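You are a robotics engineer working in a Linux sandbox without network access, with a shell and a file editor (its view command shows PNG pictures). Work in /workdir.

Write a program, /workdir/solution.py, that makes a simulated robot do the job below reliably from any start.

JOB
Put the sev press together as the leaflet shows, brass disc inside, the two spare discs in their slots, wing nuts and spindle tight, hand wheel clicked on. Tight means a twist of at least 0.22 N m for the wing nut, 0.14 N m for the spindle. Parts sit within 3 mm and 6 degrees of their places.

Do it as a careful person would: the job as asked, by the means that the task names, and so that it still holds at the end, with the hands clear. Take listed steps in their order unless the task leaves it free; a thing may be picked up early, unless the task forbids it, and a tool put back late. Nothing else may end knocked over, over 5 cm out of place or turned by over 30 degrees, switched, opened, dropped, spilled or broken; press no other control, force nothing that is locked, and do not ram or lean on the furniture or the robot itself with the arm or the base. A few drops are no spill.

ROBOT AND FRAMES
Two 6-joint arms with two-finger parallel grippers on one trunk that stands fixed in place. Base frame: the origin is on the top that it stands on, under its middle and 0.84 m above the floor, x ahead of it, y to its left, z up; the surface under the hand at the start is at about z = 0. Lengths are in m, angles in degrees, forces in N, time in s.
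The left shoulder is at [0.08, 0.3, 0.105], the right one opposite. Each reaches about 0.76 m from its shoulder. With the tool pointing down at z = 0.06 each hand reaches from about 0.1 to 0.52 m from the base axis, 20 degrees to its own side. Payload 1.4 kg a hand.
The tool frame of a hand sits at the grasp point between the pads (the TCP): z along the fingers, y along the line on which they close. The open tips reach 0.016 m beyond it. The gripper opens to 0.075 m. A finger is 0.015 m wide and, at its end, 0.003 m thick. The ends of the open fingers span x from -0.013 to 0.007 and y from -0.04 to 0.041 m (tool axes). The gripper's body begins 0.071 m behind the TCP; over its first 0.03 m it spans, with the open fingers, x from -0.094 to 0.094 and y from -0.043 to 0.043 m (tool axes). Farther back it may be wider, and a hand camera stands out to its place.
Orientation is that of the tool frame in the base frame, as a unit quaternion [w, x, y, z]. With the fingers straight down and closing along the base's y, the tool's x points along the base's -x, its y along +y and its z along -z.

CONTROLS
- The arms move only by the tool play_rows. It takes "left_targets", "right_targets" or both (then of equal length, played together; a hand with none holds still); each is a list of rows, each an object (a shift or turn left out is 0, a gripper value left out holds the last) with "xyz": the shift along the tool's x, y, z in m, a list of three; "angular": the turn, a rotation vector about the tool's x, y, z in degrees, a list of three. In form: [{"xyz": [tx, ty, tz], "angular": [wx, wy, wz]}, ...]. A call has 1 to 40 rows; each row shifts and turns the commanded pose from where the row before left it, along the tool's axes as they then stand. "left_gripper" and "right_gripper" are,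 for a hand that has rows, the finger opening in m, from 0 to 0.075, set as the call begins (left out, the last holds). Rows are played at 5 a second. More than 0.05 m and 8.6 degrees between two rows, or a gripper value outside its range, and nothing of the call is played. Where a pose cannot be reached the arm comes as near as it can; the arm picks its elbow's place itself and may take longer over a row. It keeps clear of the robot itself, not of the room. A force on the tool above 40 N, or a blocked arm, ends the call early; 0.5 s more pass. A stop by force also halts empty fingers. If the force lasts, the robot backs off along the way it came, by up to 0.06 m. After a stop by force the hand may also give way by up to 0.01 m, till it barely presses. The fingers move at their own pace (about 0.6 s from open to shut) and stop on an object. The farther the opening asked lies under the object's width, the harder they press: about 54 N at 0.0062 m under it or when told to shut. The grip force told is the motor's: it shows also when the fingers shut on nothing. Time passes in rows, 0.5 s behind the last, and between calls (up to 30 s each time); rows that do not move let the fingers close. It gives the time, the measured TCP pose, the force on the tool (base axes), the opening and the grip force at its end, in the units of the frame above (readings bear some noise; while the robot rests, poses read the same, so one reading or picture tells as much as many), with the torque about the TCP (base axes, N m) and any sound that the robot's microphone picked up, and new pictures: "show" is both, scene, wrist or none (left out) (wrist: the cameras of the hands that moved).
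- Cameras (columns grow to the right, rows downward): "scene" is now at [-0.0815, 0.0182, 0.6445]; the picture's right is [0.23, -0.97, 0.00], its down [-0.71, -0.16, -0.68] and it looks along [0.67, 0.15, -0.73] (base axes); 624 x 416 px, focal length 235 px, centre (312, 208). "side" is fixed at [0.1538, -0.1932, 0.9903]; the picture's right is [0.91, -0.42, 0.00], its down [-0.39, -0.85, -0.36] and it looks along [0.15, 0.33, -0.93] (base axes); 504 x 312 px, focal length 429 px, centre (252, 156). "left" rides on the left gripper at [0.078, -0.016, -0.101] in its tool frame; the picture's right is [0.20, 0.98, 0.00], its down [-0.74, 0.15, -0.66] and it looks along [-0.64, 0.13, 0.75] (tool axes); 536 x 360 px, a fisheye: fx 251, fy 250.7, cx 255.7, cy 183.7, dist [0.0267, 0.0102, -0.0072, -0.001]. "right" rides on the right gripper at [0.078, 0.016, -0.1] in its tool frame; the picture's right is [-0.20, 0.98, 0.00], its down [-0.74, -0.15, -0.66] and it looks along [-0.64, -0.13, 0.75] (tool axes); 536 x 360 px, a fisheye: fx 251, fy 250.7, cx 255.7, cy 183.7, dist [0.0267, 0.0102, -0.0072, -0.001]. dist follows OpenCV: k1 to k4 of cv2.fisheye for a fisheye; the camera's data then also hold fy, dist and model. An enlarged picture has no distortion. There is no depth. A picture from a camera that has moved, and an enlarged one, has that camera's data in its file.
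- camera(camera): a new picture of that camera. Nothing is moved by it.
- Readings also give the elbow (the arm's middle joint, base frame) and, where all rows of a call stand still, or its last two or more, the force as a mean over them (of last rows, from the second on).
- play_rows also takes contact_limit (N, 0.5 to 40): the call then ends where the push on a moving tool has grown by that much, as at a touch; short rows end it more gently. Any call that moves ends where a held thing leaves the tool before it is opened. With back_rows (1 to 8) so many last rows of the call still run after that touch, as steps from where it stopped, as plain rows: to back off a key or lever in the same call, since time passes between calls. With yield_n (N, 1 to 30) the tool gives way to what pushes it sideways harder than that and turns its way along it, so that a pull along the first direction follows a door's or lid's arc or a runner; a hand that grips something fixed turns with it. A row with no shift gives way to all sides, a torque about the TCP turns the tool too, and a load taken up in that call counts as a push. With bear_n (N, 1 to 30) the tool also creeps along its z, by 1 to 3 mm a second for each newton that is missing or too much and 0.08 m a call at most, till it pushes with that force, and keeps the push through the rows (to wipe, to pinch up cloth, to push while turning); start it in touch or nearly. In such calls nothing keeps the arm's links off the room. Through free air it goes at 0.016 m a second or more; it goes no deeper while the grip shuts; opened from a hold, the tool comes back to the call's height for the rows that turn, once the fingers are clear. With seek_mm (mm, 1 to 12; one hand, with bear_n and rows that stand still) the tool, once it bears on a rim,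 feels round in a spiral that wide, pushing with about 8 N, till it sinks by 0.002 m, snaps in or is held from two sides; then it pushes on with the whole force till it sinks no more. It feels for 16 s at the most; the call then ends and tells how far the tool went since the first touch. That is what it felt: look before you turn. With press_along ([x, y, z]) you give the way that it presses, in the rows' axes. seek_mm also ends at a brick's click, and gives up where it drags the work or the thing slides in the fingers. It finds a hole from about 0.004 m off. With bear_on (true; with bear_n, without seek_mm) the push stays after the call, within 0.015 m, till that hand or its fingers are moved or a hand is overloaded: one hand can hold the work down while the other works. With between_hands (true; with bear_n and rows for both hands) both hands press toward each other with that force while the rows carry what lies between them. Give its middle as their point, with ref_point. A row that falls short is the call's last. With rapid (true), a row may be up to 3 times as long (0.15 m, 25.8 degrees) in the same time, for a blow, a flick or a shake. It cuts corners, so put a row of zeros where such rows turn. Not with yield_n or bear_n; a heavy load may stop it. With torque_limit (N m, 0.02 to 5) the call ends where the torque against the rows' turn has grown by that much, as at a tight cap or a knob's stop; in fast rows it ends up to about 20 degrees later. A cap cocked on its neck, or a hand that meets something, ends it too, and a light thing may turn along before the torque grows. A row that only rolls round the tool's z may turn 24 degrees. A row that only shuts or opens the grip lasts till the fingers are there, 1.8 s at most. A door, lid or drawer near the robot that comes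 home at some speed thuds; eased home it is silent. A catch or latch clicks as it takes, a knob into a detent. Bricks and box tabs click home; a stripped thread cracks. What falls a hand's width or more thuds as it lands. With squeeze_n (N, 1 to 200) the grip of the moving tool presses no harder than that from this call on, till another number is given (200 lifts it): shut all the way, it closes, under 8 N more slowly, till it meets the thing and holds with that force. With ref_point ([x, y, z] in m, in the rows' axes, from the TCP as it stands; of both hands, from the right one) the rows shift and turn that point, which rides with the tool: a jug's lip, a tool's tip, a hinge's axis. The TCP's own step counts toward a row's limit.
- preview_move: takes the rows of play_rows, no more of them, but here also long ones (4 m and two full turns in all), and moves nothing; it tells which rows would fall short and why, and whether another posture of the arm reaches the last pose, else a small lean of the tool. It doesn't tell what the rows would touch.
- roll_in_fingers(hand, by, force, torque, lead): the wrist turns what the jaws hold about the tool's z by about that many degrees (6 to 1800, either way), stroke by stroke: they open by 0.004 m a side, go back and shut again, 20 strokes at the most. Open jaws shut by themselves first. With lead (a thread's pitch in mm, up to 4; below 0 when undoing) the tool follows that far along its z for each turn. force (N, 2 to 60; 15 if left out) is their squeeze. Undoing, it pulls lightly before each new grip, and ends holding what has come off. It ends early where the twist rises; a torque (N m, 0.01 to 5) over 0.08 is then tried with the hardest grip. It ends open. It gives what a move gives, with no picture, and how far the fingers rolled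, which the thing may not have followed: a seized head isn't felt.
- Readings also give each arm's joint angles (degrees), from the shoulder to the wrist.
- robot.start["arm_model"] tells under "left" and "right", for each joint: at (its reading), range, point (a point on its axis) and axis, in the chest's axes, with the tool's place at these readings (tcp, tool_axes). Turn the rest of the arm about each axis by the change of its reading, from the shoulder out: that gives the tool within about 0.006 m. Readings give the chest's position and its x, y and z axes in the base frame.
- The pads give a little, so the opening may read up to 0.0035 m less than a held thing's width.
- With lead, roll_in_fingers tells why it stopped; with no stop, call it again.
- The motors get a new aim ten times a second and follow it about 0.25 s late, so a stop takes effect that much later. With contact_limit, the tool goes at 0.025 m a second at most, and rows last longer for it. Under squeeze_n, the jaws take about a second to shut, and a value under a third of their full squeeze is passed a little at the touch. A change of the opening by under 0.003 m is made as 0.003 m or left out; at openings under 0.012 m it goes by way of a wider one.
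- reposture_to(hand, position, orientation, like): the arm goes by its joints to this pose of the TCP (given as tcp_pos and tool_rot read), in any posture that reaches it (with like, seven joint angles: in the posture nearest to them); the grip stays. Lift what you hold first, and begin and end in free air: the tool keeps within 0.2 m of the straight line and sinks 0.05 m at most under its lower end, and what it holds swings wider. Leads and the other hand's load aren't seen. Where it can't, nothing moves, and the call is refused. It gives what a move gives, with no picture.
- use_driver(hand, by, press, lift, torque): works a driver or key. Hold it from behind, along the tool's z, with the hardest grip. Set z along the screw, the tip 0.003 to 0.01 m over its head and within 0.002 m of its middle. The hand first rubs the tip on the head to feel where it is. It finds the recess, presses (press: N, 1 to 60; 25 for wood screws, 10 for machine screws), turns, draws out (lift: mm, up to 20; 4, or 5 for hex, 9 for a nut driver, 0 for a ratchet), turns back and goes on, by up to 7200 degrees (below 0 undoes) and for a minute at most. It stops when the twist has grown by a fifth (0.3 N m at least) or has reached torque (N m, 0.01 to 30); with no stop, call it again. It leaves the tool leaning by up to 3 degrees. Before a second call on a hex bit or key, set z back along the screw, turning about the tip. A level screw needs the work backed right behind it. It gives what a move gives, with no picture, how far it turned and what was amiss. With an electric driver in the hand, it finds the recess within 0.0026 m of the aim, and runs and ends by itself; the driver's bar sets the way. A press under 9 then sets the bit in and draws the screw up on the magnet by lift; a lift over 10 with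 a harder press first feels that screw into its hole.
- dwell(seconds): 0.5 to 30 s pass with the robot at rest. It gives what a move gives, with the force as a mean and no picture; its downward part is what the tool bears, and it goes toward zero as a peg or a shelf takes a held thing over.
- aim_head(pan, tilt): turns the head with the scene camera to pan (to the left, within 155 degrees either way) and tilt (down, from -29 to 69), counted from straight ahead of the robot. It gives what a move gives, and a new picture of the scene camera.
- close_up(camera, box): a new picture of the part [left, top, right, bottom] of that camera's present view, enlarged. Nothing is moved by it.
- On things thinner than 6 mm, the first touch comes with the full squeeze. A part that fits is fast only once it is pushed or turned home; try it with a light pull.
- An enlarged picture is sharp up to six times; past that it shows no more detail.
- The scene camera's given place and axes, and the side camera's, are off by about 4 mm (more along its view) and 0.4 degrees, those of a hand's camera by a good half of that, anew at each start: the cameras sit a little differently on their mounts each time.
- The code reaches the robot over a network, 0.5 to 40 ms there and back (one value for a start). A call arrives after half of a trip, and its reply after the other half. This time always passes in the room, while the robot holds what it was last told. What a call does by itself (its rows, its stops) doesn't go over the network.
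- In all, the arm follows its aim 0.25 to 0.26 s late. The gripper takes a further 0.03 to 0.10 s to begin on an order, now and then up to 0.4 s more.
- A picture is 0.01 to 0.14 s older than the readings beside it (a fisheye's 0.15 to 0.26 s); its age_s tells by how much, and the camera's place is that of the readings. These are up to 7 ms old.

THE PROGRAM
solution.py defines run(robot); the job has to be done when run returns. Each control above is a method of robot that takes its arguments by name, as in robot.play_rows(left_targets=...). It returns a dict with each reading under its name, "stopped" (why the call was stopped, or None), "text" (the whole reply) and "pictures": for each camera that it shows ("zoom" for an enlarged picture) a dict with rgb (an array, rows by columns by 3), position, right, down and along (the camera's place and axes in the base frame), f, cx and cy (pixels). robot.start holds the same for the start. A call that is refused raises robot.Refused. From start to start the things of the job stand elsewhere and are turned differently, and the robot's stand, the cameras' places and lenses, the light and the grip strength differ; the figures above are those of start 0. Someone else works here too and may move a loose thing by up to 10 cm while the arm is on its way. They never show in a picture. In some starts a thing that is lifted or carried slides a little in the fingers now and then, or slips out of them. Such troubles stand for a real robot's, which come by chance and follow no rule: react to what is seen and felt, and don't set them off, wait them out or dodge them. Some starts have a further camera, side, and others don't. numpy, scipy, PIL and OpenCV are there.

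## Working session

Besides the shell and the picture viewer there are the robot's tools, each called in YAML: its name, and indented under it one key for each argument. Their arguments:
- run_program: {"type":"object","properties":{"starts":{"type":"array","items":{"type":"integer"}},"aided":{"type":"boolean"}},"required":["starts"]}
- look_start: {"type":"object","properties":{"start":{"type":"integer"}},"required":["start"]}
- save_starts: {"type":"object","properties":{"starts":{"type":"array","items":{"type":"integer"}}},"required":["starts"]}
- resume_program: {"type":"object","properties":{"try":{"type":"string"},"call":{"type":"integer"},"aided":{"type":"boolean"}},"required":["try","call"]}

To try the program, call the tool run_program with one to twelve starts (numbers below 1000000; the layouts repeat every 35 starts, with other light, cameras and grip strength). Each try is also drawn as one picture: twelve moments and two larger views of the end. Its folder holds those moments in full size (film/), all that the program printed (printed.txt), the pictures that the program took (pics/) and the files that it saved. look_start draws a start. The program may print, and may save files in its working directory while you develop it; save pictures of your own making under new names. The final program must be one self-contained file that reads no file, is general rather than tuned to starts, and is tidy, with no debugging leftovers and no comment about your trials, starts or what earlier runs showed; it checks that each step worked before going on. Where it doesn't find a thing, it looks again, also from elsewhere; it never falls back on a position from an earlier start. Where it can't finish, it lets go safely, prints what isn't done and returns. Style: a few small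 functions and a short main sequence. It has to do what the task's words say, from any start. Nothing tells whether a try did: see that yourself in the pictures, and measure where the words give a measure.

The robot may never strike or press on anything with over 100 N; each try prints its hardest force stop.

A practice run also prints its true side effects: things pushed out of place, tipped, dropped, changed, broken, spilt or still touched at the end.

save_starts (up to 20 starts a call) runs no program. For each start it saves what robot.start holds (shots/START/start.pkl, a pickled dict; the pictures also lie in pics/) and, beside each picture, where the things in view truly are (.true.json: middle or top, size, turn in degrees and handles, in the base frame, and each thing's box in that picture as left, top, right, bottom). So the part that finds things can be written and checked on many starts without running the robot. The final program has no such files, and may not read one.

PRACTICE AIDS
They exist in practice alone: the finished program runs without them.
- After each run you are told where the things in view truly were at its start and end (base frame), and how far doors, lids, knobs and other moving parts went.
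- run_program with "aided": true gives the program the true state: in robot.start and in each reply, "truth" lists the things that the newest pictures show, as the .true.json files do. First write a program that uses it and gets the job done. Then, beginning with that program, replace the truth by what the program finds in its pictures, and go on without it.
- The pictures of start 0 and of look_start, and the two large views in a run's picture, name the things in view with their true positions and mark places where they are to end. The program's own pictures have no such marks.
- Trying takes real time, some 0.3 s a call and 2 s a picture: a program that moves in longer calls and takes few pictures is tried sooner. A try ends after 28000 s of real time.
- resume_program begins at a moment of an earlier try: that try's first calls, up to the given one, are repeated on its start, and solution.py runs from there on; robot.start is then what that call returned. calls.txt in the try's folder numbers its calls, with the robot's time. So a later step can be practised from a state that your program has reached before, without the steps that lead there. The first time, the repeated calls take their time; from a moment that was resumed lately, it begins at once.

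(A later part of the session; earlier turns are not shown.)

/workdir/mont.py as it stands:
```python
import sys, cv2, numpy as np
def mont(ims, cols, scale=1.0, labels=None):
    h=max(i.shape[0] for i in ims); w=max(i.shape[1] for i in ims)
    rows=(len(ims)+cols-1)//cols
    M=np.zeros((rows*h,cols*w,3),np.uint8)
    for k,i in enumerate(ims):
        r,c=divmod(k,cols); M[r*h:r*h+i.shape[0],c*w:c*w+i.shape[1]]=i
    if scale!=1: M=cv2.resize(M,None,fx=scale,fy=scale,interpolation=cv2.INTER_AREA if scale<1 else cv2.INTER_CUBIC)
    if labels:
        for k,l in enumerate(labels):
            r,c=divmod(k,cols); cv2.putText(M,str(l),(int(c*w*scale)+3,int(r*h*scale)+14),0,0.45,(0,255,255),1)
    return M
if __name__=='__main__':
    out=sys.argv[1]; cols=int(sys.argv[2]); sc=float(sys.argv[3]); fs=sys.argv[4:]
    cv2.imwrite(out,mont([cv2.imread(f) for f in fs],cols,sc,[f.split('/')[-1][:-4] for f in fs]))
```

run_program:
  starts: [94,95,96,97,98,99,100,101,102,103,104,105]

```text
start 94: the program ran to its end; ended at 1159 s after 937 calls; force stops 0; side effects: none; picture: runs/049_start94/film.png
truly, at the start (base frame, m): press base middle [0.358, 0.17, 0.092], turned -91.0 degrees; catch bowl middle [0.25, 0.467, 0.021], turned -91.0 degrees; black spacer middle [0.335, 0.471, 0.033], turned -91.0 degrees; black spacer middle [0.334, 0.416, 0.033], turned -91.0 degrees; disc cradle middle [0.484, 0.403, 0.026], turned -91.0 degrees; brass sev disc middle [0.407, 0.475, 0.018], turned -91.0 degrees; steel star disc middle [0.41, 0.305, 0.033], turned 179.0 degrees; copper ribbon disc middle [0.41, 0.345, 0.033], turned 179.0 degrees; red sealing ring middle [0.406, 0.405, 0.018], turned -91.0 degrees; brass barrel middle [0.249,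 0.367, 0.043], turned -91.0 degrees; piston middle [0.24, 0.29, 0.035], turned -91.0 degrees; top bridge middle [0.481, 0.173, 0.025], turned -91.0 degrees; wing nut middle [0.238, 0.147, 0.018], turned -1.0 degrees; wing nut middle [0.237, 0.097, 0.018], turned -1.0 degrees; spindle middle [0.334, 0.356, 0.039], turned -91.0 degrees; black hand wheel middle [0.239, 0.214, 0.02], turned -91.0 degrees
truly, at the end (base frame, m): press base middle [0.357, 0.168, 0.092], turned -91.0 degrees; catch bowl middle [0.367, 0.168, 0.035], turned 127.0 degrees; black spacer middle [0.366, 0.231, 0.047], turned 170.0 degrees; black spacer middle [0.364, 0.106, 0.047], turned -123.0 degrees; disc cradle middle [0.365, 0.168, 0.081], turned -92.0 degrees; brass sev disc middle [0.365, 0.168, 0.079], turned 97.0 degrees; steel star disc middle [0.317, 0.2, 0.048], turned -92.0 degrees; copper ribbon disc middle [0.315, 0.137, 0.048], turned 88.0 degrees; brass barrel middle [0.365, 0.169, 0.119], turned -122.0 degrees; piston middle [0.365, 0.169, 0.108], turned -151.0 degrees; top bridge middle [0.366, 0.167, 0.164], turned -92.0 degrees; wing nut middle [0.367, 0.23, 0.173], turned -33.0 degrees; wing nut middle [0.364, 0.106, 0.173], turned -43.0 degrees; spindle middle [0.366, 0.167, 0.173], turned -92.0 degrees; black hand wheel middle [0.366, 0.167, 0.203], turned -137.0 degrees; steel cashew bowl middle [0.27, -0.355, 0.02], turned -90.0 degrees
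The press is put together.

start 95: the program ran to its end; ended at 1199 s after 952 calls; force stops 0; side effects: none; picture: runs/049_start95/film.png
truly, at the start (base frame, m): press base middle [0.355, 0.127, 0.092], turned -93.0 degrees; catch bowl middle [0.26, 0.427, 0.021], turned -93.0 degrees; black spacer middle [0.345, 0.428, 0.033], turned -93.0 degrees; black spacer middle [0.342, 0.373, 0.033], turned -93.0 degrees; disc cradle middle [0.491, 0.354, 0.026], turned -93.0 degrees; brass sev disc middle [0.417, 0.428, 0.018], turned -93.0 degrees; steel star disc middle [0.413, 0.258, 0.033], turned 177.0 degrees; copper ribbon disc middle [0.415, 0.298, 0.033], turned 177.0 degrees; red sealing ring middle [0.413, 0.359, 0.018], turned -93.0 degrees; brass barrel middle [0.254, 0.328, 0.043], turned -93.0 degrees; piston middle [0.243, 0.251, 0.035], turned -93.0 degrees; top bridge middle [0.478, 0.125, 0.025], turned -93.0 degrees; wing nut middle [0.235, 0.108, 0.018], turned -3.0 degrees; wing nut middle [0.232, 0.058, 0.018], turned -3.0 degrees; spindle middle [0.339, 0.313, 0.039], turned -93.0 degrees; black hand wheel middle [0.239, 0.175, 0.02], turned -93.0 degrees
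truly, at the end (base frame, m): press base middle [0.355, 0.125, 0.092], turned -94.0 degrees; catch bowl middle [0.365, 0.124, 0.035], turned 127.0 degrees; black spacer middle [0.367, 0.186, 0.047], turned 166.0 degrees; black spacer middle [0.359, 0.062, 0.047], turned -125.0 degrees; disc cradle middle [0.362, 0.125, 0.081], turned -94.0 degrees; brass sev disc middle [0.362, 0.125, 0.079], turned 96.0 degrees; steel star disc middle [0.316, 0.158, 0.048], turned 86.0 degrees; copper ribbon disc middle [0.312, 0.095, 0.048], turned 86.0 degrees; brass barrel middle [0.362, 0.125, 0.119], turned -114.0 degrees; piston middle [0.363, 0.125, 0.108], turned -142.0 degrees; top bridge middle [0.363, 0.125, 0.164], turned -94.0 degrees; wing nut middle [0.367, 0.186, 0.173], turned -28.0 degrees; wing nut middle [0.359, 0.063, 0.173], turned -48.0 degrees; spindle middle [0.363, 0.125, 0.173], turned -94.0 degrees; black hand wheel middle [0.363, 0.125, 0.203], turned -139.0 degrees; steel raisin bowl middle [0.26, -0.295, 0.02], turned -90.0 degrees
The press is put together.

start 96: the program ran to its end; ended at 1179 s after 951 calls; force stops 0; side effects: none; picture: runs/049_start96/film.png
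truly, at the start (base frame, m): press base middle [0.368, 0.078, 0.092], turned -85.0 degrees; catch bowl middle [0.232, 0.363, 0.021], turned -85.0 degrees; black spacer middle [0.316, 0.375, 0.033], turned -85.0 degrees; black spacer middle [0.32, 0.32, 0.033], turned -85.0 degrees; disc cradle middle [0.471, 0.322, 0.026], turned -85.0 degrees; brass sev disc middle [0.387, 0.386, 0.018], turned -85.0 degrees; steel star disc middle [0.406, 0.217, 0.033], turned -175.0 degrees; copper ribbon disc middle [0.403, 0.257, 0.033], turned -175.0 degrees; red sealing ring middle [0.393, 0.316, 0.018], turned -85.0 degrees; brass barrel middle [0.24, 0.263, 0.043], turned -85.0 degrees; piston middle [0.239, 0.186, 0.035], turned -85.0 degrees; top bridge middle [0.49, 0.093, 0.025], turned -85.0 degrees; wing nut middle [0.251, 0.043, 0.018], turned 5.0 degrees; wing nut middle [0.255, -0.007, 0.018], turned 5.0 degrees; spindle middle [0.325, 0.26, 0.039], turned -85.0 degrees; black hand wheel middle [0.246, 0.11, 0.02], turned -85.0 degrees
truly, at the end (base frame, m): press base middle [0.367, 0.077, 0.092], turned -86.0 degrees; catch bowl middle [0.376, 0.078, 0.035], turned 134.0 degrees; black spacer middle [0.371, 0.139, 0.047], turned -126.0 degrees; black spacer middle [0.381, 0.015, 0.047], turned -106.0 degrees; disc cradle middle [0.376, 0.077, 0.081], turned -86.0 degrees; brass sev disc middle [0.376, 0.078, 0.079], turned 105.0 degrees; steel star disc middle [0.324, 0.105, 0.048], turned 94.0 degrees; copper ribbon disc middle [0.329, 0.041, 0.048], turned 95.0 degrees; red sealing ring middle [0.376, 0.078, 0.083], turned -176.0 degrees; brass barrel middle [0.376, 0.076, 0.119], turned -116.0 degrees; piston middle [0.376, 0.078, 0.108], turned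 -116.0 degrees; top bridge middle [0.376, 0.077, 0.164], turned -86.0 degrees; wing nut middle [0.371, 0.139, 0.173], turned -20.0 degrees; wing nut middle [0.38, 0.016, 0.173], turned -43.0 degrees; spindle middle [0.376, 0.077, 0.173], turned -86.0 degrees; black hand wheel middle [0.376, 0.077, 0.203], turned -131.0 degrees
The press is put together.

start 97: the program ran to its end; ended at 1183 s after 970 calls; force stops 0; side effects: none; picture: runs/049_start97/film.png
truly, at the start (base frame, m): press base middle [0.366, 0.081, 0.092], turned -90.0 degrees; catch bowl middle [0.253, 0.376, 0.021], turned -90.0 degrees; black spacer middle [0.338, 0.381, 0.033], turned -90.0 degrees; black spacer middle [0.338, 0.326, 0.033], turned -90.0 degrees; disc cradle middle [0.488, 0.317, 0.026], turned -90.0 degrees; brass sev disc middle [0.41, 0.387, 0.018], turned -90.0 degrees; steel star disc middle [0.416, 0.217, 0.033], turned -180.0 degrees; copper ribbon disc middle [0.416, 0.257, 0.033], turned -180.0 degrees; red sealing ring middle [0.41, 0.317, 0.018], turned -90.0 degrees; brass barrel middle [0.254, 0.276, 0.043], turned -90.0 degrees; piston middle [0.247, 0.199, 0.035], turned -90.0 degrees; top bridge middle [0.489, 0.087, 0.025], turned -90.0 degrees; wing nut middle [0.247, 0.056, 0.018], turned 0.0 degrees; wing nut middle [0.248, 0.006, 0.018], turned 0.0 degrees; spindle middle [0.339, 0.266, 0.039], turned -90.0 degrees; black hand wheel middle [0.247, 0.123, 0.02], turned -90.0 degrees
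truly, at the end (base frame, m): press base middle [0.366, 0.08, 0.092], turned -90.0 degrees; catch bowl middle [0.375, 0.081, 0.035], turned 130.0 degrees; black spacer middle [0.375, 0.142, 0.047], turned -130.0 degrees; black spacer middle [0.374, 0.019, 0.047], turned -121.0 degrees; disc cradle middle [0.375, 0.08, 0.081], turned -90.0 degrees; brass sev disc middle [0.375, 0.081, 0.079], turned 99.0 degrees; steel star disc middle [0.325, 0.112, 0.048], turned 90.0 degrees; copper ribbon disc middle [0.325, 0.048, 0.048], turned 89.0 degrees; red sealing ring middle [0.375, 0.08, 0.083], turned 176.0 degrees; brass barrel middle [0.375, 0.081, 0.119], turned -130.0 degrees; piston middle [0.376, 0.081, 0.108], turned -131.0 degrees; top bridge middle [0.373, 0.08, 0.164], turned -90.0 degrees; wing nut middle [0.374, 0.142, 0.173], turned -24.0 degrees; wing nut middle [0.374, 0.018, 0.173], turned -38.0 degrees; spindle middle [0.373, 0.08, 0.173], turned -90.0 degrees; black hand wheel middle [0.373, 0.08, 0.203], turned -135.0 degrees
The press is put together.

start 98: the program ran to its end; ended at 1169 s after 952 calls; force stops 0; side effects: none; picture: runs/049_start98/film.png
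truly, at the start (base frame, m): press base middle [0.354, 0.167, 0.092], turned -84.0 degrees; catch bowl middle [0.214, 0.45, 0.021], turned -84.0 degrees; black spacer middle [0.298, 0.463, 0.033], turned -84.0 degrees; black spacer middle [0.304, 0.409, 0.033], turned -84.0 degrees; disc cradle middle [0.454, 0.413, 0.026], turned -84.0 degrees; brass sev disc middle [0.369, 0.475, 0.018], turned -84.0 degrees; steel star disc middle [0.391, 0.307, 0.033], turned -174.0 degrees; copper ribbon disc middle [0.387, 0.346, 0.033], turned -174.0 degrees; red sealing ring middle [0.376, 0.406, 0.018], turned -84.0 degrees; brass barrel middle [0.224, 0.351, 0.043], turned -84.0 degrees; piston middle [0.224, 0.273, 0.035], turned -84.0 degrees; top bridge middle [0.476, 0.184, 0.025], turned -84.0 degrees; wing nut middle [0.238, 0.131, 0.018], turned 6.0 degrees; wing nut middle [0.243, 0.081, 0.018], turned 6.0 degrees; spindle middle [0.309, 0.349, 0.039], turned -84.0 degrees; black hand wheel middle [0.232, 0.198, 0.02], turned -84.0 degrees
truly, at the end (base frame, m): press base middle [0.354, 0.167, 0.092], turned -85.0 degrees; catch bowl middle [0.362, 0.168, 0.035], turned 136.0 degrees; black spacer middle [0.357, 0.229, 0.047], turned -125.0 degrees; black spacer middle [0.368, 0.105, 0.047], turned -105.0 degrees; disc cradle middle [0.363, 0.167, 0.081], turned -85.0 degrees; brass sev disc middle [0.362, 0.168, 0.079], turned 105.0 degrees; steel star disc middle [0.31, 0.193, 0.048], turned 95.0 degrees; copper ribbon disc middle [0.316, 0.129, 0.048], turned 95.0 degrees; red sealing ring middle [0.363, 0.168, 0.083], turned -178.0 degrees; brass barrel middle [0.363, 0.168, 0.119], turned -105.0 degrees; piston middle [0.363, 0.169, 0.108], turned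 -132.0 degrees; top bridge middle [0.362, 0.167, 0.164], turned -85.0 degrees; wing nut middle [0.356, 0.229, 0.173], turned -18.0 degrees; wing nut middle [0.368, 0.106, 0.173], turned -31.0 degrees; spindle middle [0.362, 0.167, 0.173], turned -85.0 degrees; black hand wheel middle [0.362, 0.167, 0.203], turned -130.0 degrees
The press is put together.

start 99: the program ran to its end; ended at 1195 s after 971 calls; force stops 0; side effects: none; picture: runs/049_start99/film.png
truly, at the start (base frame, m): press base middle [0.367, 0.187, 0.092], turned -89.0 degrees; catch bowl middle [0.25, 0.479, 0.021], turned -89.0 degrees; black spacer middle [0.335, 0.486, 0.033], turned -89.0 degrees; black spacer middle [0.336, 0.431, 0.033], turned -89.0 degrees; disc cradle middle [0.486, 0.424, 0.026], turned -89.0 degrees; brass sev disc middle [0.407, 0.492, 0.018], turned -89.0 degrees; steel star disc middle [0.415, 0.322, 0.033], turned -179.0 degrees; copper ribbon disc middle [0.414, 0.362, 0.033], turned -179.0 degrees; red sealing ring middle [0.408, 0.422, 0.018], turned -89.0 degrees; brass barrel middle [0.252, 0.379, 0.043], turned -89.0 degrees; piston middle [0.246, 0.302, 0.035], turned -89.0 degrees; top bridge middle [0.49, 0.194, 0.025], turned -89.0 degrees; wing nut middle [0.249, 0.159, 0.018], turned 1.0 degrees; wing nut middle [0.25, 0.109, 0.018], turned 1.0 degrees; spindle middle [0.337, 0.371, 0.039], turned -89.0 degrees; black hand wheel middle [0.248, 0.226, 0.02], turned -89.0 degrees
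truly, at the end (base frame, m): press base middle [0.367, 0.185, 0.092], turned -89.0 degrees; catch bowl middle [0.375, 0.186, 0.035], turned 131.0 degrees; black spacer middle [0.375, 0.247, 0.047], turned 171.0 degrees; black spacer middle [0.375, 0.124, 0.047], turned -117.0 degrees; disc cradle middle [0.375, 0.185, 0.081], turned -90.0 degrees; brass sev disc middle [0.375, 0.186, 0.079], turned 99.0 degrees; steel star disc middle [0.326, 0.216, 0.048], turned 90.0 degrees; copper ribbon disc middle [0.327, 0.151, 0.047], turned 91.0 degrees; red sealing ring middle [0.375, 0.186, 0.083], turned -179.0 degrees; brass barrel middle [0.376, 0.186, 0.119], turned -130.0 degrees; top bridge middle [0.374, 0.186, 0.164], turned -89.0 degrees; wing nut middle [0.375, 0.248, 0.173], turned -27.0 degrees; wing nut middle [0.376, 0.124, 0.173], turned -43.0 degrees; spindle middle [0.374, 0.186, 0.173], turned -90.0 degrees; black hand wheel middle [0.374, 0.186, 0.203], turned -134.0 degrees; steel cashew bowl middle [0.27, -0.355, 0.02], turned -90.0 degrees
wheel: the wheel is not where it was thought to be
The press is put together.

start 100: the program ran to its end; ended at 1132 s after 928 calls; force stops 0; side effects: none; picture: runs/049_start100/film.png
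truly, at the start (base frame, m): press base middle [0.358, 0.176, 0.092], turned -85.0 degrees; catch bowl middle [0.219, 0.459, 0.021], turned -85.0 degrees; black spacer middle [0.304, 0.472, 0.033], turned -85.0 degrees; black spacer middle [0.309, 0.417, 0.033], turned -85.0 degrees; disc cradle middle [0.459, 0.421, 0.026], turned -85.0 degrees; brass sev disc middle [0.375, 0.484, 0.018], turned -85.0 degrees; steel star disc middle [0.395, 0.315, 0.033], turned -175.0 degrees; copper ribbon disc middle [0.392, 0.355, 0.033], turned -175.0 degrees; red sealing ring middle [0.381, 0.414, 0.018], turned -85.0 degrees; brass barrel middle [0.229, 0.36, 0.043], turned -85.0 degrees; piston middle [0.229, 0.282, 0.035], turned -85.0 degrees; top bridge middle [0.48, 0.192, 0.025], turned -85.0 degrees; wing nut middle [0.242, 0.14, 0.018], turned 5.0 degrees; wing nut middle [0.246, 0.09, 0.018], turned 5.0 degrees; spindle middle [0.314, 0.358, 0.039], turned -85.0 degrees; black hand wheel middle [0.236, 0.207, 0.02], turned -85.0 degrees
truly, at the end (base frame, m): press base middle [0.358, 0.175, 0.092], turned -85.0 degrees; catch bowl middle [0.368, 0.174, 0.035], turned 135.0 degrees; black spacer middle [0.361, 0.237, 0.047], turned 176.0 degrees; black spacer middle [0.372, 0.113, 0.047], turned -105.0 degrees; disc cradle middle [0.366, 0.175, 0.081], turned -85.0 degrees; brass sev disc middle [0.366, 0.176, 0.079], turned 104.0 degrees; steel star disc middle [0.314, 0.201, 0.048], turned 95.0 degrees; copper ribbon disc middle [0.32, 0.139, 0.048], turned 95.0 degrees; red sealing ring middle [0.366, 0.176, 0.083], turned -175.0 degrees; brass barrel middle [0.366, 0.176, 0.119], turned -105.0 degrees; top bridge middle [0.366, 0.175, 0.164], turned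 -85.0 degrees; wing nut middle [0.361, 0.237, 0.173], turned -20.0 degrees; wing nut middle [0.371, 0.114, 0.173], turned -37.0 degrees; spindle middle [0.366, 0.175, 0.173], turned -85.0 degrees; black hand wheel middle [0.366, 0.175, 0.203], turned -130.0 degrees; steel cashew bowl middle [0.27, -0.355, 0.02], turned -90.0 degrees
The press is put together.

start 101: the program ran to its end; ended at 1124 s after 903 calls; force stops 0; side effects: none; picture: runs/049_start101/film.png
truly, at the start (base frame, m): press base middle [0.362, 0.168, 0.092], turned -92.0 degrees; catch bowl middle [0.259, 0.466, 0.021], turned -92.0 degrees; black spacer middle [0.344, 0.468, 0.033], turned -92.0 degrees; black spacer middle [0.343, 0.413, 0.033], turned -92.0 degrees; disc cradle middle [0.492, 0.399, 0.026], turned -92.0 degrees; brass sev disc middle [0.416, 0.471, 0.018], turned -92.0 degrees; steel star disc middle [0.416, 0.301, 0.033], turned 178.0 degrees; copper ribbon disc middle [0.417, 0.341, 0.033], turned 178.0 degrees; red sealing ring middle [0.414, 0.401, 0.018], turned -92.0 degrees; brass barrel middle [0.256, 0.366, 0.043], turned -92.0 degrees; piston middle [0.247, 0.289, 0.035], turned -92.0 degrees; top bridge middle [0.485, 0.169, 0.025], turned -92.0 degrees; wing nut middle [0.242, 0.146, 0.018], turned -2.0 degrees; wing nut middle [0.241, 0.096, 0.018], turned -2.0 degrees; spindle middle [0.341, 0.353, 0.039], turned -92.0 degrees; black hand wheel middle [0.244, 0.213, 0.02], turned -92.0 degrees
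truly, at the end (base frame, m): press base middle [0.362, 0.166, 0.092], turned -92.0 degrees; catch bowl middle [0.37, 0.166, 0.035], turned 128.0 degrees; black spacer middle [0.373, 0.228, 0.047], turned -141.0 degrees; black spacer middle [0.368, 0.104, 0.047], turned -116.0 degrees; disc cradle middle [0.37, 0.165, 0.081], turned -92.0 degrees; brass sev disc middle [0.37, 0.166, 0.079], turned 99.0 degrees; steel star disc middle [0.322, 0.199, 0.048], turned 87.0 degrees; copper ribbon disc middle [0.32, 0.137, 0.048], turned 88.0 degrees; red sealing ring middle [0.37, 0.166, 0.083], turned 179.0 degrees; brass barrel middle [0.37, 0.166, 0.119], turned -132.0 degrees; piston middle [0.371, 0.166, 0.108], turned -155.0 degrees; top bridge middle [0.37, 0.165, 0.164], turned -92.0 degrees; wing nut middle [0.372, 0.228, 0.173], turned -27.0 degrees; wing nut middle [0.367, 0.104, 0.173], turned -42.0 degrees; spindle middle [0.37, 0.165, 0.173], turned -92.0 degrees; black hand wheel middle [0.37, 0.165, 0.203], turned -138.0 degrees
The press is put together.

start 102: the program ran to its end; ended at 782 s after 732 calls; force stops 0; side effects: none; picture: runs/049_start102/film.png
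truly, at the start (base frame, m): press base middle [0.338, 0.162, 0.092], turned -93.0 degrees; catch bowl middle [0.242, 0.462, 0.021], turned -93.0 degrees; black spacer middle [0.328, 0.463, 0.033], turned -93.0 degrees; black spacer middle [0.325, 0.408, 0.033], turned -93.0 degrees; disc cradle middle [0.474, 0.389, 0.026], turned -93.0 degrees; brass sev disc middle [0.4, 0.464, 0.018], turned -93.0 degrees; steel star disc middle [0.395, 0.294, 0.033], turned 177.0 degrees; copper ribbon disc middle [0.397, 0.334, 0.033], turned 177.0 degrees; red sealing ring middle [0.396, 0.394, 0.018], turned -93.0 degrees; brass barrel middle [0.237, 0.363, 0.043], turned -93.0 degrees; piston middle [0.226, 0.286, 0.035], turned -93.0 degrees; top bridge middle [0.461, 0.16, 0.025], turned -93.0 degrees; wing nut middle [0.218, 0.143, 0.018], turned -3.0 degrees; wing nut middle [0.215, 0.093, 0.018], turned -3.0 degrees; spindle middle [0.321, 0.348, 0.039], turned -93.0 degrees; black hand wheel middle [0.221, 0.21, 0.02], turned -93.0 degrees
truly, at the end (base frame, m): press base middle [0.338, 0.161, 0.092], turned -93.0 degrees; catch bowl middle [0.348, 0.16, 0.035], turned 128.0 degrees; black spacer middle [0.35, 0.222, 0.047], turned 166.0 degrees; black spacer middle [0.343, 0.098, 0.047], turned -123.0 degrees; disc cradle middle [0.347, 0.16, 0.081], turned -93.0 degrees; brass sev disc middle [0.347, 0.161, 0.079], turned 79.0 degrees; steel star disc middle [0.301, 0.194, 0.047], turned 125.0 degrees; copper ribbon disc middle [0.295, 0.13, 0.048], turned 86.0 degrees; red sealing ring middle [0.347, 0.161, 0.083], turned 170.0 degrees; brass barrel middle [0.461, 0.265, 0.033], turned -63.0 degrees; piston middle [0.259, 0.146, 0.023], turned -34.0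 degrees; top bridge middle [0.461, 0.16, 0.025], turned -93.0 degrees; wing nut middle [0.217, 0.143, 0.018], turned -3.0 degrees; wing nut middle [0.215, 0.093, 0.018], turned -3.0 degrees; spindle middle [0.321, 0.348, 0.039], turned -93.0 degrees; black hand wheel middle [0.221, 0.21, 0.02], turned -93.0 degrees
piston: it has moved in the fingers
piston: no free way
piston: the piston does not sit right
piston: the piston is not in sight
piston: the piston is not in sight
Stopped: the piston is not in sight.
Not done: piston, bridge, first nut, second nut, spindle, wheel

start 103: the program ran to its end; ended at 1161 s after 996 calls; force stops 0; side effects: none; picture: runs/049_start103/film.png
truly, at the start (base frame, m): press base middle [0.35, 0.067, 0.092], turned -84.0 degrees; catch bowl middle [0.208, 0.349, 0.021], turned -84.0 degrees; black spacer middle [0.292, 0.363, 0.033], turned -84.0 degrees; black spacer middle [0.298, 0.308, 0.033], turned -84.0 degrees; disc cradle middle [0.448, 0.313, 0.026], turned -84.0 degrees; brass sev disc middle [0.363, 0.375, 0.018], turned -84.0 degrees; steel star disc middle [0.386, 0.206, 0.033], turned -174.0 degrees; copper ribbon disc middle [0.381, 0.246, 0.033], turned -174.0 degrees; red sealing ring middle [0.37, 0.305, 0.018], turned -84.0 degrees; brass barrel middle [0.218, 0.249, 0.043], turned -84.0 degrees; piston middle [0.219, 0.172, 0.035], turned -84.0 degrees; top bridge middle [0.472, 0.084, 0.025], turned -84.0 degrees; wing nut middle [0.234, 0.03, 0.018], turned 6.0 degrees; wing nut middle [0.239, -0.02, 0.018], turned 6.0 degrees; spindle middle [0.304, 0.248, 0.039], turned -84.0 degrees; black hand wheel middle [0.227, 0.096, 0.02], turned -84.0 degrees
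truly, at the end (base frame, m): press base middle [0.35, 0.066, 0.092], turned -84.0 degrees; catch bowl middle [0.36, 0.067, 0.035], turned 136.0 degrees; black spacer middle [0.352, 0.128, 0.047], turned -114.0 degrees; black spacer middle [0.364, 0.005, 0.047], turned -106.0 degrees; disc cradle middle [0.358, 0.066, 0.081], turned -85.0 degrees; brass sev disc middle [0.358, 0.066, 0.079], turned 106.0 degrees; steel star disc middle [0.306, 0.093, 0.048], turned 95.0 degrees; copper ribbon disc middle [0.312, 0.03, 0.048], turned 95.0 degrees; red sealing ring middle [0.358, 0.067, 0.083], turned -174.0 degrees; brass barrel middle [0.358, 0.067, 0.119], turned -115.0 degrees; piston middle [0.359, 0.067, 0.108], turned -145.0 degrees; top bridge middle [0.358, 0.068, 0.164], turned -84.0 degrees; wing nut middle [0.352, 0.129, 0.173], turned -19.0 degrees; wing nut middle [0.364, 0.005, 0.173], turned -37.0 degrees; spindle middle [0.358, 0.068, 0.173], turned -86.0 degrees; black hand wheel middle [0.358, 0.068, 0.203], turned -130.0 degrees
The press is put together.

start 104: the program ran to its end; ended at 1145 s after 926 calls; force stops 0; side effects: none; picture: runs/049_start104/film.png
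truly, at the start (base frame, m): press base middle [0.365, 0.172, 0.092], turned -92.0 degrees; catch bowl middle [0.261, 0.47, 0.021], turned -92.0 degrees; black spacer middle [0.346, 0.473, 0.033], turned -92.0 degrees; black spacer middle [0.345, 0.418, 0.033], turned -92.0 degrees; disc cradle middle [0.494, 0.404, 0.026], turned -92.0 degrees; brass sev disc middle [0.418, 0.476, 0.018], turned -92.0 degrees; steel star disc middle [0.418, 0.306, 0.033], turned 178.0 degrees; copper ribbon disc middle [0.42, 0.346, 0.033], turned 178.0 degrees; red sealing ring middle [0.416, 0.406, 0.018], turned -92.0 degrees; brass barrel middle [0.258, 0.37, 0.043], turned -92.0 degrees; piston middle [0.249, 0.294, 0.035], turned -92.0 degrees; top bridge middle [0.488, 0.174, 0.025], turned -92.0 degrees; wing nut middle [0.245, 0.151, 0.018], turned -2.0 degrees; wing nut middle [0.244, 0.101, 0.018], turned -2.0 degrees; spindle middle [0.343, 0.358, 0.039], turned -92.0 degrees; black hand wheel middle [0.247, 0.218, 0.02], turned -92.0 degrees
truly, at the end (base frame, m): press base middle [0.365, 0.171, 0.092], turned -92.0 degrees; catch bowl middle [0.373, 0.172, 0.035], turned 128.0 degrees; black spacer middle [0.375, 0.233, 0.047], turned -142.0 degrees; black spacer middle [0.371, 0.109, 0.047], turned -117.0 degrees; disc cradle middle [0.373, 0.171, 0.081], turned -92.0 degrees; brass sev disc middle [0.373, 0.172, 0.079], turned 97.0 degrees; steel star disc middle [0.325, 0.204, 0.048], turned 88.0 degrees; copper ribbon disc middle [0.322, 0.139, 0.047], turned 88.0 degrees; red sealing ring middle [0.373, 0.172, 0.083], turned 176.0 degrees; brass barrel middle [0.372, 0.172, 0.119], turned -132.0 degrees; piston middle [0.372, 0.171, 0.108], turned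 -162.0 degrees; top bridge middle [0.372, 0.171, 0.164], turned -92.0 degrees; wing nut middle [0.375, 0.233, 0.173], turned -36.0 degrees; wing nut middle [0.37, 0.109, 0.173], turned -51.0 degrees; spindle middle [0.372, 0.171, 0.173], turned -92.0 degrees; black hand wheel middle [0.372, 0.171, 0.203], turned -137.0 degrees
The press is put together.

start 105: the program ran to its end; ended at 1166 s after 981 calls; force stops 0; side effects: none; picture: runs/049_start105/film.png
truly, at the start (base frame, m): press base middle [0.369, 0.083, 0.092], turned -90.0 degrees; catch bowl middle [0.256, 0.377, 0.021], turned -90.0 degrees; black spacer middle [0.341, 0.382, 0.033], turned -90.0 degrees; black spacer middle [0.341, 0.327, 0.033], turned -90.0 degrees; disc cradle middle [0.491, 0.318, 0.026], turned -90.0 degrees; brass sev disc middle [0.413, 0.388, 0.018], turned -90.0 degrees; steel star disc middle [0.418, 0.218, 0.033], turned -180.0 degrees; copper ribbon disc middle [0.418, 0.258, 0.033], turned -180.0 degrees; red sealing ring middle [0.413, 0.318, 0.018], turned -90.0 degrees; brass barrel middle [0.256, 0.277, 0.043], turned -90.0 degrees; piston middle [0.249, 0.2, 0.035], turned -90.0 degrees; top bridge middle [0.492, 0.088, 0.025], turned -90.0 degrees; wing nut middle [0.25, 0.057, 0.018], turned 0.0 degrees; wing nut middle [0.25, 0.007, 0.018], turned 0.0 degrees; spindle middle [0.341, 0.267, 0.039], turned -90.0 degrees; black hand wheel middle [0.25, 0.124, 0.02], turned -90.0 degrees
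truly, at the end (base frame, m): press base middle [0.368, 0.081, 0.092], turned -90.0 degrees; catch bowl middle [0.378, 0.081, 0.035], turned 129.0 degrees; black spacer middle [0.377, 0.143, 0.047], turned -140.0 degrees; black spacer middle [0.377, 0.019, 0.047], turned -121.0 degrees; disc cradle middle [0.377, 0.081, 0.081], turned -90.0 degrees; brass sev disc middle [0.377, 0.082, 0.079], turned 99.0 degrees; steel star disc middle [0.328, 0.111, 0.047], turned 90.0 degrees; copper ribbon disc middle [0.327, 0.05, 0.048], turned 90.0 degrees; red sealing ring middle [0.377, 0.082, 0.083], turned -180.0 degrees; brass barrel middle [0.377, 0.081, 0.119], turned -130.0 degrees; piston middle [0.377, 0.082, 0.108], turned -130.0 degrees; top bridge middle [0.377, 0.081, 0.164], turned -90.0 degrees; wing nut middle [0.377, 0.143, 0.173], turned -24.0 degrees; wing nut middle [0.376, 0.019, 0.173], turned -36.0 degrees; spindle middle [0.377, 0.081, 0.173], turned -91.0 degrees; black hand wheel middle [0.377, 0.081, 0.203], turned -136.0 degrees
The press is put together.
```

```bash
cd /workdir && cmp solution.py old/sol_v12.py
ls runs/049_start102/pics/*.png | sed 's/.*\///' | sort -n | awk -F_ '$1>440' | tr '\n' ' ' | cut -c1-2400; echo; ls runs/049_start102/film
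```

```text
452_left.png 453_zoom.png 454_zoom.png 465_left.png 466_zoom.png 467_zoom.png 479_left.png 480_zoom.png 481_zoom.png 484_left.png 485_zoom.png 507_left.png 509_left.png 510_zoom.png 512_left.png 513_zoom.png 519_left.png 520_zoom.png 524_left.png 525_zoom.png 526_zoom.png 533_left.png 534_zoom.png 535_zoom.png 546_left.png 547_zoom.png 548_zoom.png 560_left.png 561_zoom.png 562_zoom.png 577_left.png 578_zoom.png 581_left.png 582_left.png 583_zoom.png 585_left.png 586_zoom.png 599_left.png 600_zoom.png 602_left.png 603_zoom.png 613_left.png 614_zoom.png 616_left.png 617_zoom.png 630_left.png 631_zoom.png 633_left.png 634_left.png 635_zoom.png 637_left.png 638_left.png 639_zoom.png 642_left.png 643_left.png 644_zoom.png 646_left.png 647_left.png 648_zoom.png 650_left.png 652_left.png 653_left.png 654_zoom.png 655_zoom.png 656_zoom.png 657_zoom.png 658_zoom.png 660_left.png 661_left.png 662_zoom.png 663_zoom.png 664_zoom.png 665_zoom.png 666_zoom.png 668_left.png 669_left.png 670_zoom.png 671_zoom.png 672_zoom.png 673_zoom.png 674_zoom.png 676_left.png 677_left.png 678_zoom.png 679_zoom.png 680_zoom.png 681_zoom.png 682_zoom.png 685_left.png 686_left.png 687_zoom.png 688_zoom.png 689_zoom.png 690_zoom.png 691_zoom.png 693_left.png 694_left.png 695_zoom.png 696_zoom.png 697_zoom.png 698_zoom.png 699_zoom.png 701_left.png 702_left.png 704_zoom.png 705_zoom.png 706_zoom.png 707_zoom.png 708_zoom.png 710_left.png 711_left.png 712_zoom.png 713_zoom.png 714_zoom.png 715_zoom.png 716_zoom.png 718_left.png 720_left.png 721_left.png 722_zoom.png 723_zoom.png 724_zoom.png 725_zoom.png 726_zoom.png 729_left.png 730_left.png 731_zoom.png 732_zoom.png 733_zoom.png 734_zoom.png 735_zoom.png 737_left.png 738_left.png 739_zoom.png 740_zoom.png 741_zoom.png 742_zoom.png 743_zoom.png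 745_left.png 746_left.png 747_zoom.png 748_zoom.png 749_zoom.png 750_zoom.png 751_zoom.png 753_left.png 754_left.png 756_zoom.png 757_zoom.png 758_zoom.png 759_zoom.png 760_zoom.png 762_left.png 763_left.png 764_zoom.png 765_zoom.png 766_zoom.png 767_zoom.png 768_zoom.png 770_left.png 771_left.png 772_zoom.png 773_zoom.png 774_zoom.png 775_zoom.png 776_zoom.png 778_left.png 779_left.png 780_zoom.png 781_zoom.png 782_zoom.png 783_zoom.png 784_zoom.png 

00_0s.png
01_37s.png
02_59s.png
03_97s.png
04_142s.png
05_180s.png
06_252s.png
07_312s.png
08_429s.png
09_588s.png
10_672s.png
11_782s.png
```

View /workdir/runs/049_start102/film.png

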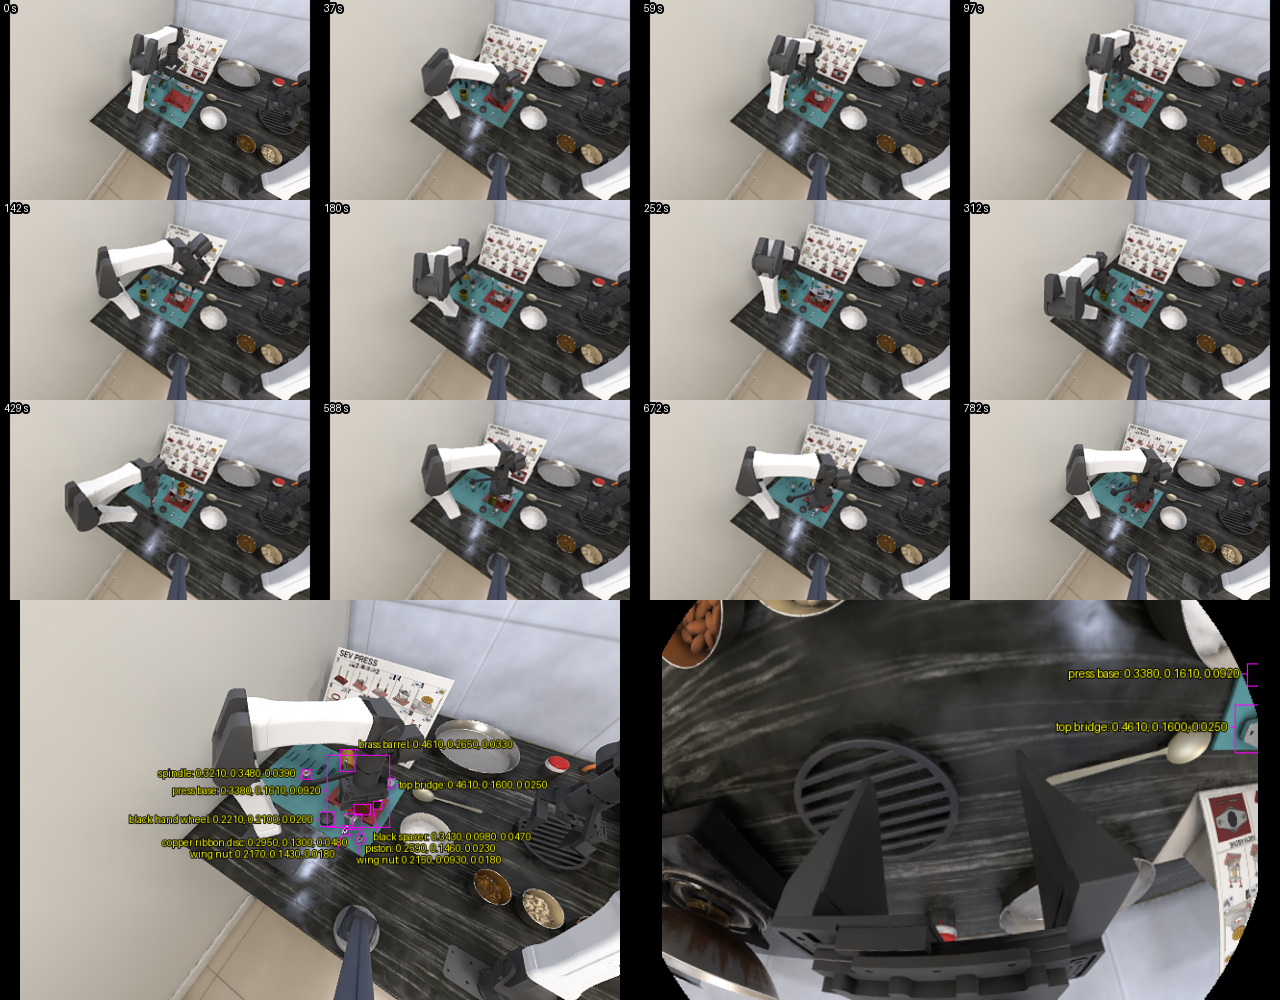

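```bash
cd /workdir && P=runs/049_start102/pics && python mont.py tmp/a.png 5 0.48 $P/453_zoom.png $P/466_zoom.png $P/480_zoom.png $P/481_zoom.png $P/485_zoom.png $P/510_zoom.png $P/520_zoom.png $P/525_zoom.png $P/534_zoom.png $P/547_zoom.png $P/548_zoom.png $P/561_zoom.png $P/562_zoom.png $P/578_zoom.png $P/583_zoom.png $P/586_zoom.png $P/600_zoom.png $P/603_zoom.png $P/614_zoom.png $P/631_zoom.png; python -c "
import cv2; print(cv2.imread('/workdir/tmp/a.png').shape)"
```

```text
(1029, 1286, 3)
```

View /workdir/tmp/a.png

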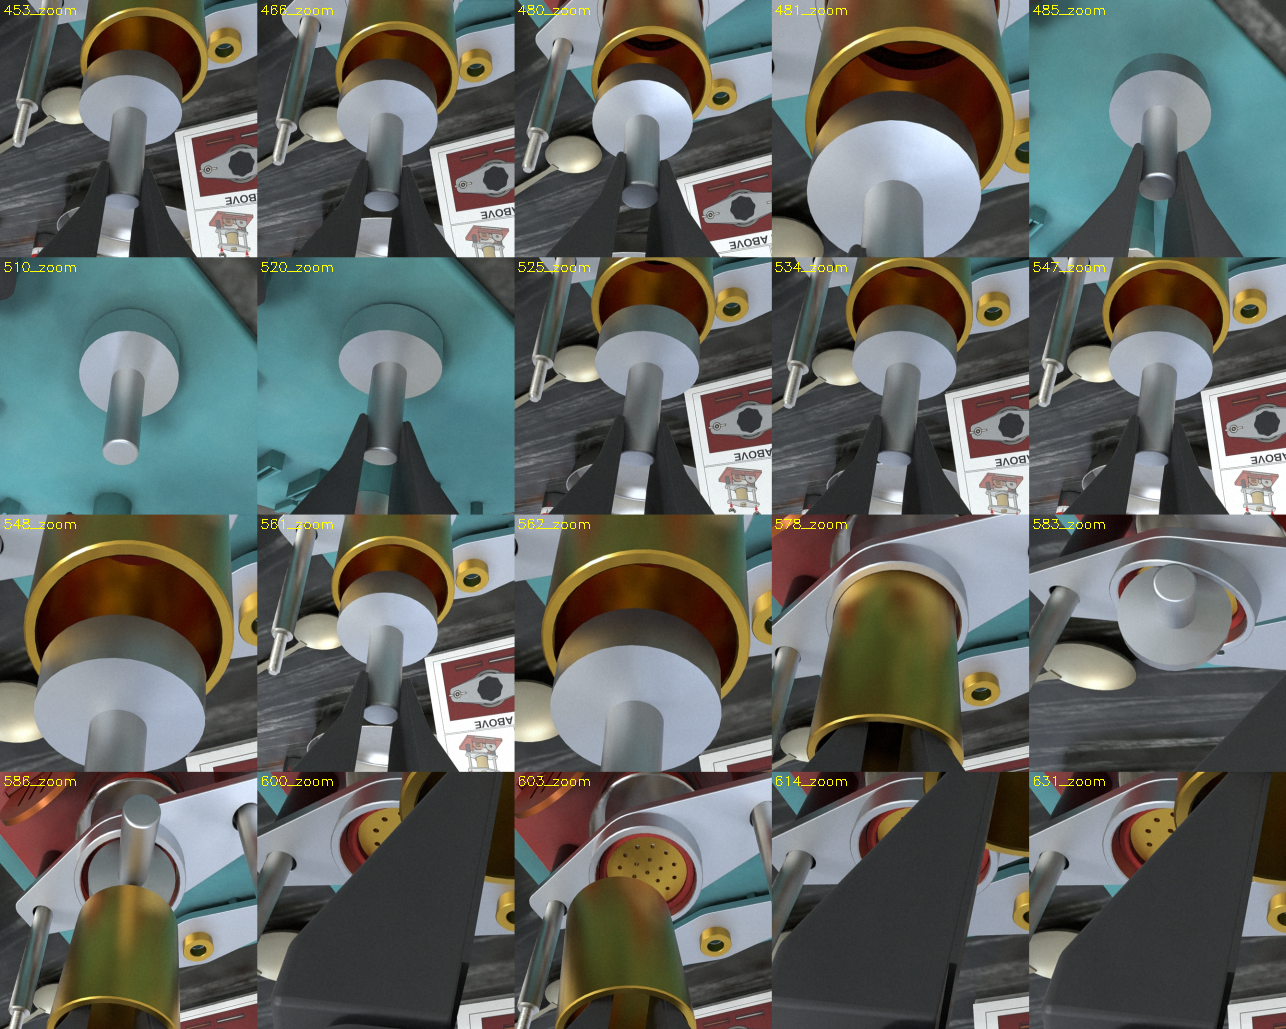

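```bash
cd /workdir; ls -l --time-style=full-iso runs/049_start{94,100,105}/{film.png,solution.py,pics/001_left.png} | awk '{print $7,$9}'; python - <<'E'
L=[l.split() for l in open('/workdir/runs/049_start102/calls.txt') if l[0].isdigit()]
t=0; out=[]
for n,tt,_,what in (l[:4] for l in L):
    tt=float(tt)
    if 395<int(n)<545: out.append(f"{tt-t:.1f}" if what=='play_rows' else f"\n[{n} {what[:3]}]" if what=='camera' else '')
    t=tt
print(' '.join(out))
E
echo; for d in runs/04[02]_start* runs/04[78]_start*; do awk '/===== piston/{p=1} /===== rel_piston|===== bridge/{p=0} p&&/ press_in /{a++} p&&/ lower /{b++} END{printf "%d/%d ",a,b}' $d/trace.txt; done; echo; grep -A40 "===== piston" runs/048_start2/trace.txt | grep -E "insert|press_in|lower|release|bring" | cut -c1-170
```

```text
00:00:00.000000000 runs/049_start100/film.png
00:00:00.000000000 runs/049_start100/pics/001_left.png
05:47:08.534051794 runs/049_start100/solution.py
00:00:00.000000000 runs/049_start105/film.png
00:00:00.000000000 runs/049_start105/pics/001_left.png
05:46:46.325490958 runs/049_start105/solution.py
00:00:00.000000000 runs/049_start94/film.png
00:00:00.000000000 runs/049_start94/pics/001_left.png
05:46:55.971054613 runs/049_start94/solution.py
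 1.0 0.7 0.8 
[400 cam]   1.0 0.7 0.7 0.8 0.7 0.8 0.7 1.9 4.3 1.1 
[413 cam]   1.0 0.7 0.7 0.8 0.7 0.7 0.7 2.2 4.3 1.1 
[426 cam]   2.3 0.8 0.7 0.7 0.7 0.7 0.8 1.9 4.5 1.1 
[439 cam]   2.6 3.5 
[444 cam]  1.0 0.8 0.7 0.7 0.7 0.7 0.8 0.7 0.7 0.7 0.7 0.8 0.7 0.7 0.7 0.7 1.2 1.5 1.3 2.2 
[466 cam] 2.5 
[468 cam]  1.5 
[471 cam]  0.8 0.8 0.7 0.7 2.1 
[478 cam]  1.5 3.4 
[482 cam]   1.0 0.7 0.7 0.8 0.7 0.7 
[491 cam]   1.0 0.7 0.7 0.7 0.8 0.7 0.7 2.1 4.3 1.2 
[504 cam]   1.0 0.8 0.7 0.7 0.7 0.8 0.7 2.1 4.3 1.2 
[517 cam]   1.0 0.7 0.8 0.7 0.7 0.7 0.7 1.9 4.4 1.9 0.7 5.7 1.6 
[533 cam]  5.6 2.9 
[537 cam] 
[538 cam]  3.3 
[541 cam]  1.2 2.7

1/1 1/1 1/1 1/1 1/1 1/1 1/1 1/1 1/1 1/1 1/1 1/1 1/1 1/1 1/1 1/1 1/1 1/1 1/1 1/1 1/1 1/1 1/1 1/1 1/1 1/1 1/1 1/1 1/1 1/1 1/1 1/1 
#383 t339 bring n4 piston [-128.4 120.5 49.7 0.5 0.8 50.0] miss [-1.5 1.4 -3.2] w13.3/26 F[-0.7 1.1 -0.9] Tz0.02   
   look 75 bring piston fit 0.86 base 0.78 at [-1.6 -1.2 169.3 0.7 -0.3 0.6] inhand [-0.8 0.1 -0.5 0.2 0.4 0.1]
#390 t344 insert n1 piston [0.8 0.6 160.7 -0.1 0.0 -0.0] miss [0.8 0.8 -0.3] w13.3/26 F[1.5 -0.7 0.2] Tz0.01   
   look 76 insert piston fit 0.86 base 0.79 at [0.7 0.8 160.8 0.0 0.1 -0.0] inhand [-0.8 0.1 -0.4 0.2 0.5 0.1]
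#396 t348 press_in n6 piston [0.2 0.2 143.4 -0.1 0.2 -0.1] miss [-0.0 -0.1 -0.6] w13.3/26 F[1.3 -0.2 0.3] Tz-0.04   
#397 t350 lower n6 piston [0.3 -0.1 97.1 -0.1 0.2 -0.3] miss [0.5 0.1 1.1] w13.3/26 F[-0.7 -0.8 0.7] Tz0.0   
#398 t350 release n1 piston [0.8 0.6 97.0 -0.1 0.2 -0.2] miss [0.4 0.7 -0.1] w13.3/26 F[-2.4 -0.1 -3.0] Tz0.04   
#399 t351 release n0 tool [-2.0 2.8 153.9 53.1 145.3 -12.6] miss  w22.1/0 F[0.3 -0.5 -0.4] Tz0.0   
#400 t353 release n4 tool [0.0 2.1 181.8 52.9 144.6 -12.7] miss [2.1 -0.5 2.9] w22.1/0 F[-0.5 0.7 -1.1] Tz-0.01   
```

```bash
cd /workdir && P=runs/049_start102/pics && ls $P/*.png | sed 's/.*\///' | sort -n | awk -F_ '$1>370 && $1<455' | tr '\n' ' '; python mont.py tmp/a.png 3 0.8 $P/454_zoom.png $P/467_zoom.png $P/481_zoom.png $P/535_zoom.png $P/562_zoom.png $(ls runs/049_start101/pics/*_zoom.png | awk -F/ '{split($NF,a,"_"); if (a[1]+0>=425) print a[1]+0, $0}' | sort -n | head -1 | cut -d' ' -f2)
```

```text
372_left.png 373_zoom.png 375_left.png 377_left.png 378_zoom.png 380_left.png 381_zoom.png 387_left.png 388_zoom.png 391_left.png 392_zoom.png 393_zoom.png 397_left.png 398_zoom.png 399_zoom.png 409_left.png 410_zoom.png 412_left.png 413_left.png 414_zoom.png 416_left.png 418_left.png 419_zoom.png 421_left.png 422_zoom.png 427_left.png 428_zoom.png 432_left.png 433_zoom.png 434_zoom.png 438_left.png 439_zoom.png 440_zoom.png 452_left.png 453_zoom.png 454_zoom.png 
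```

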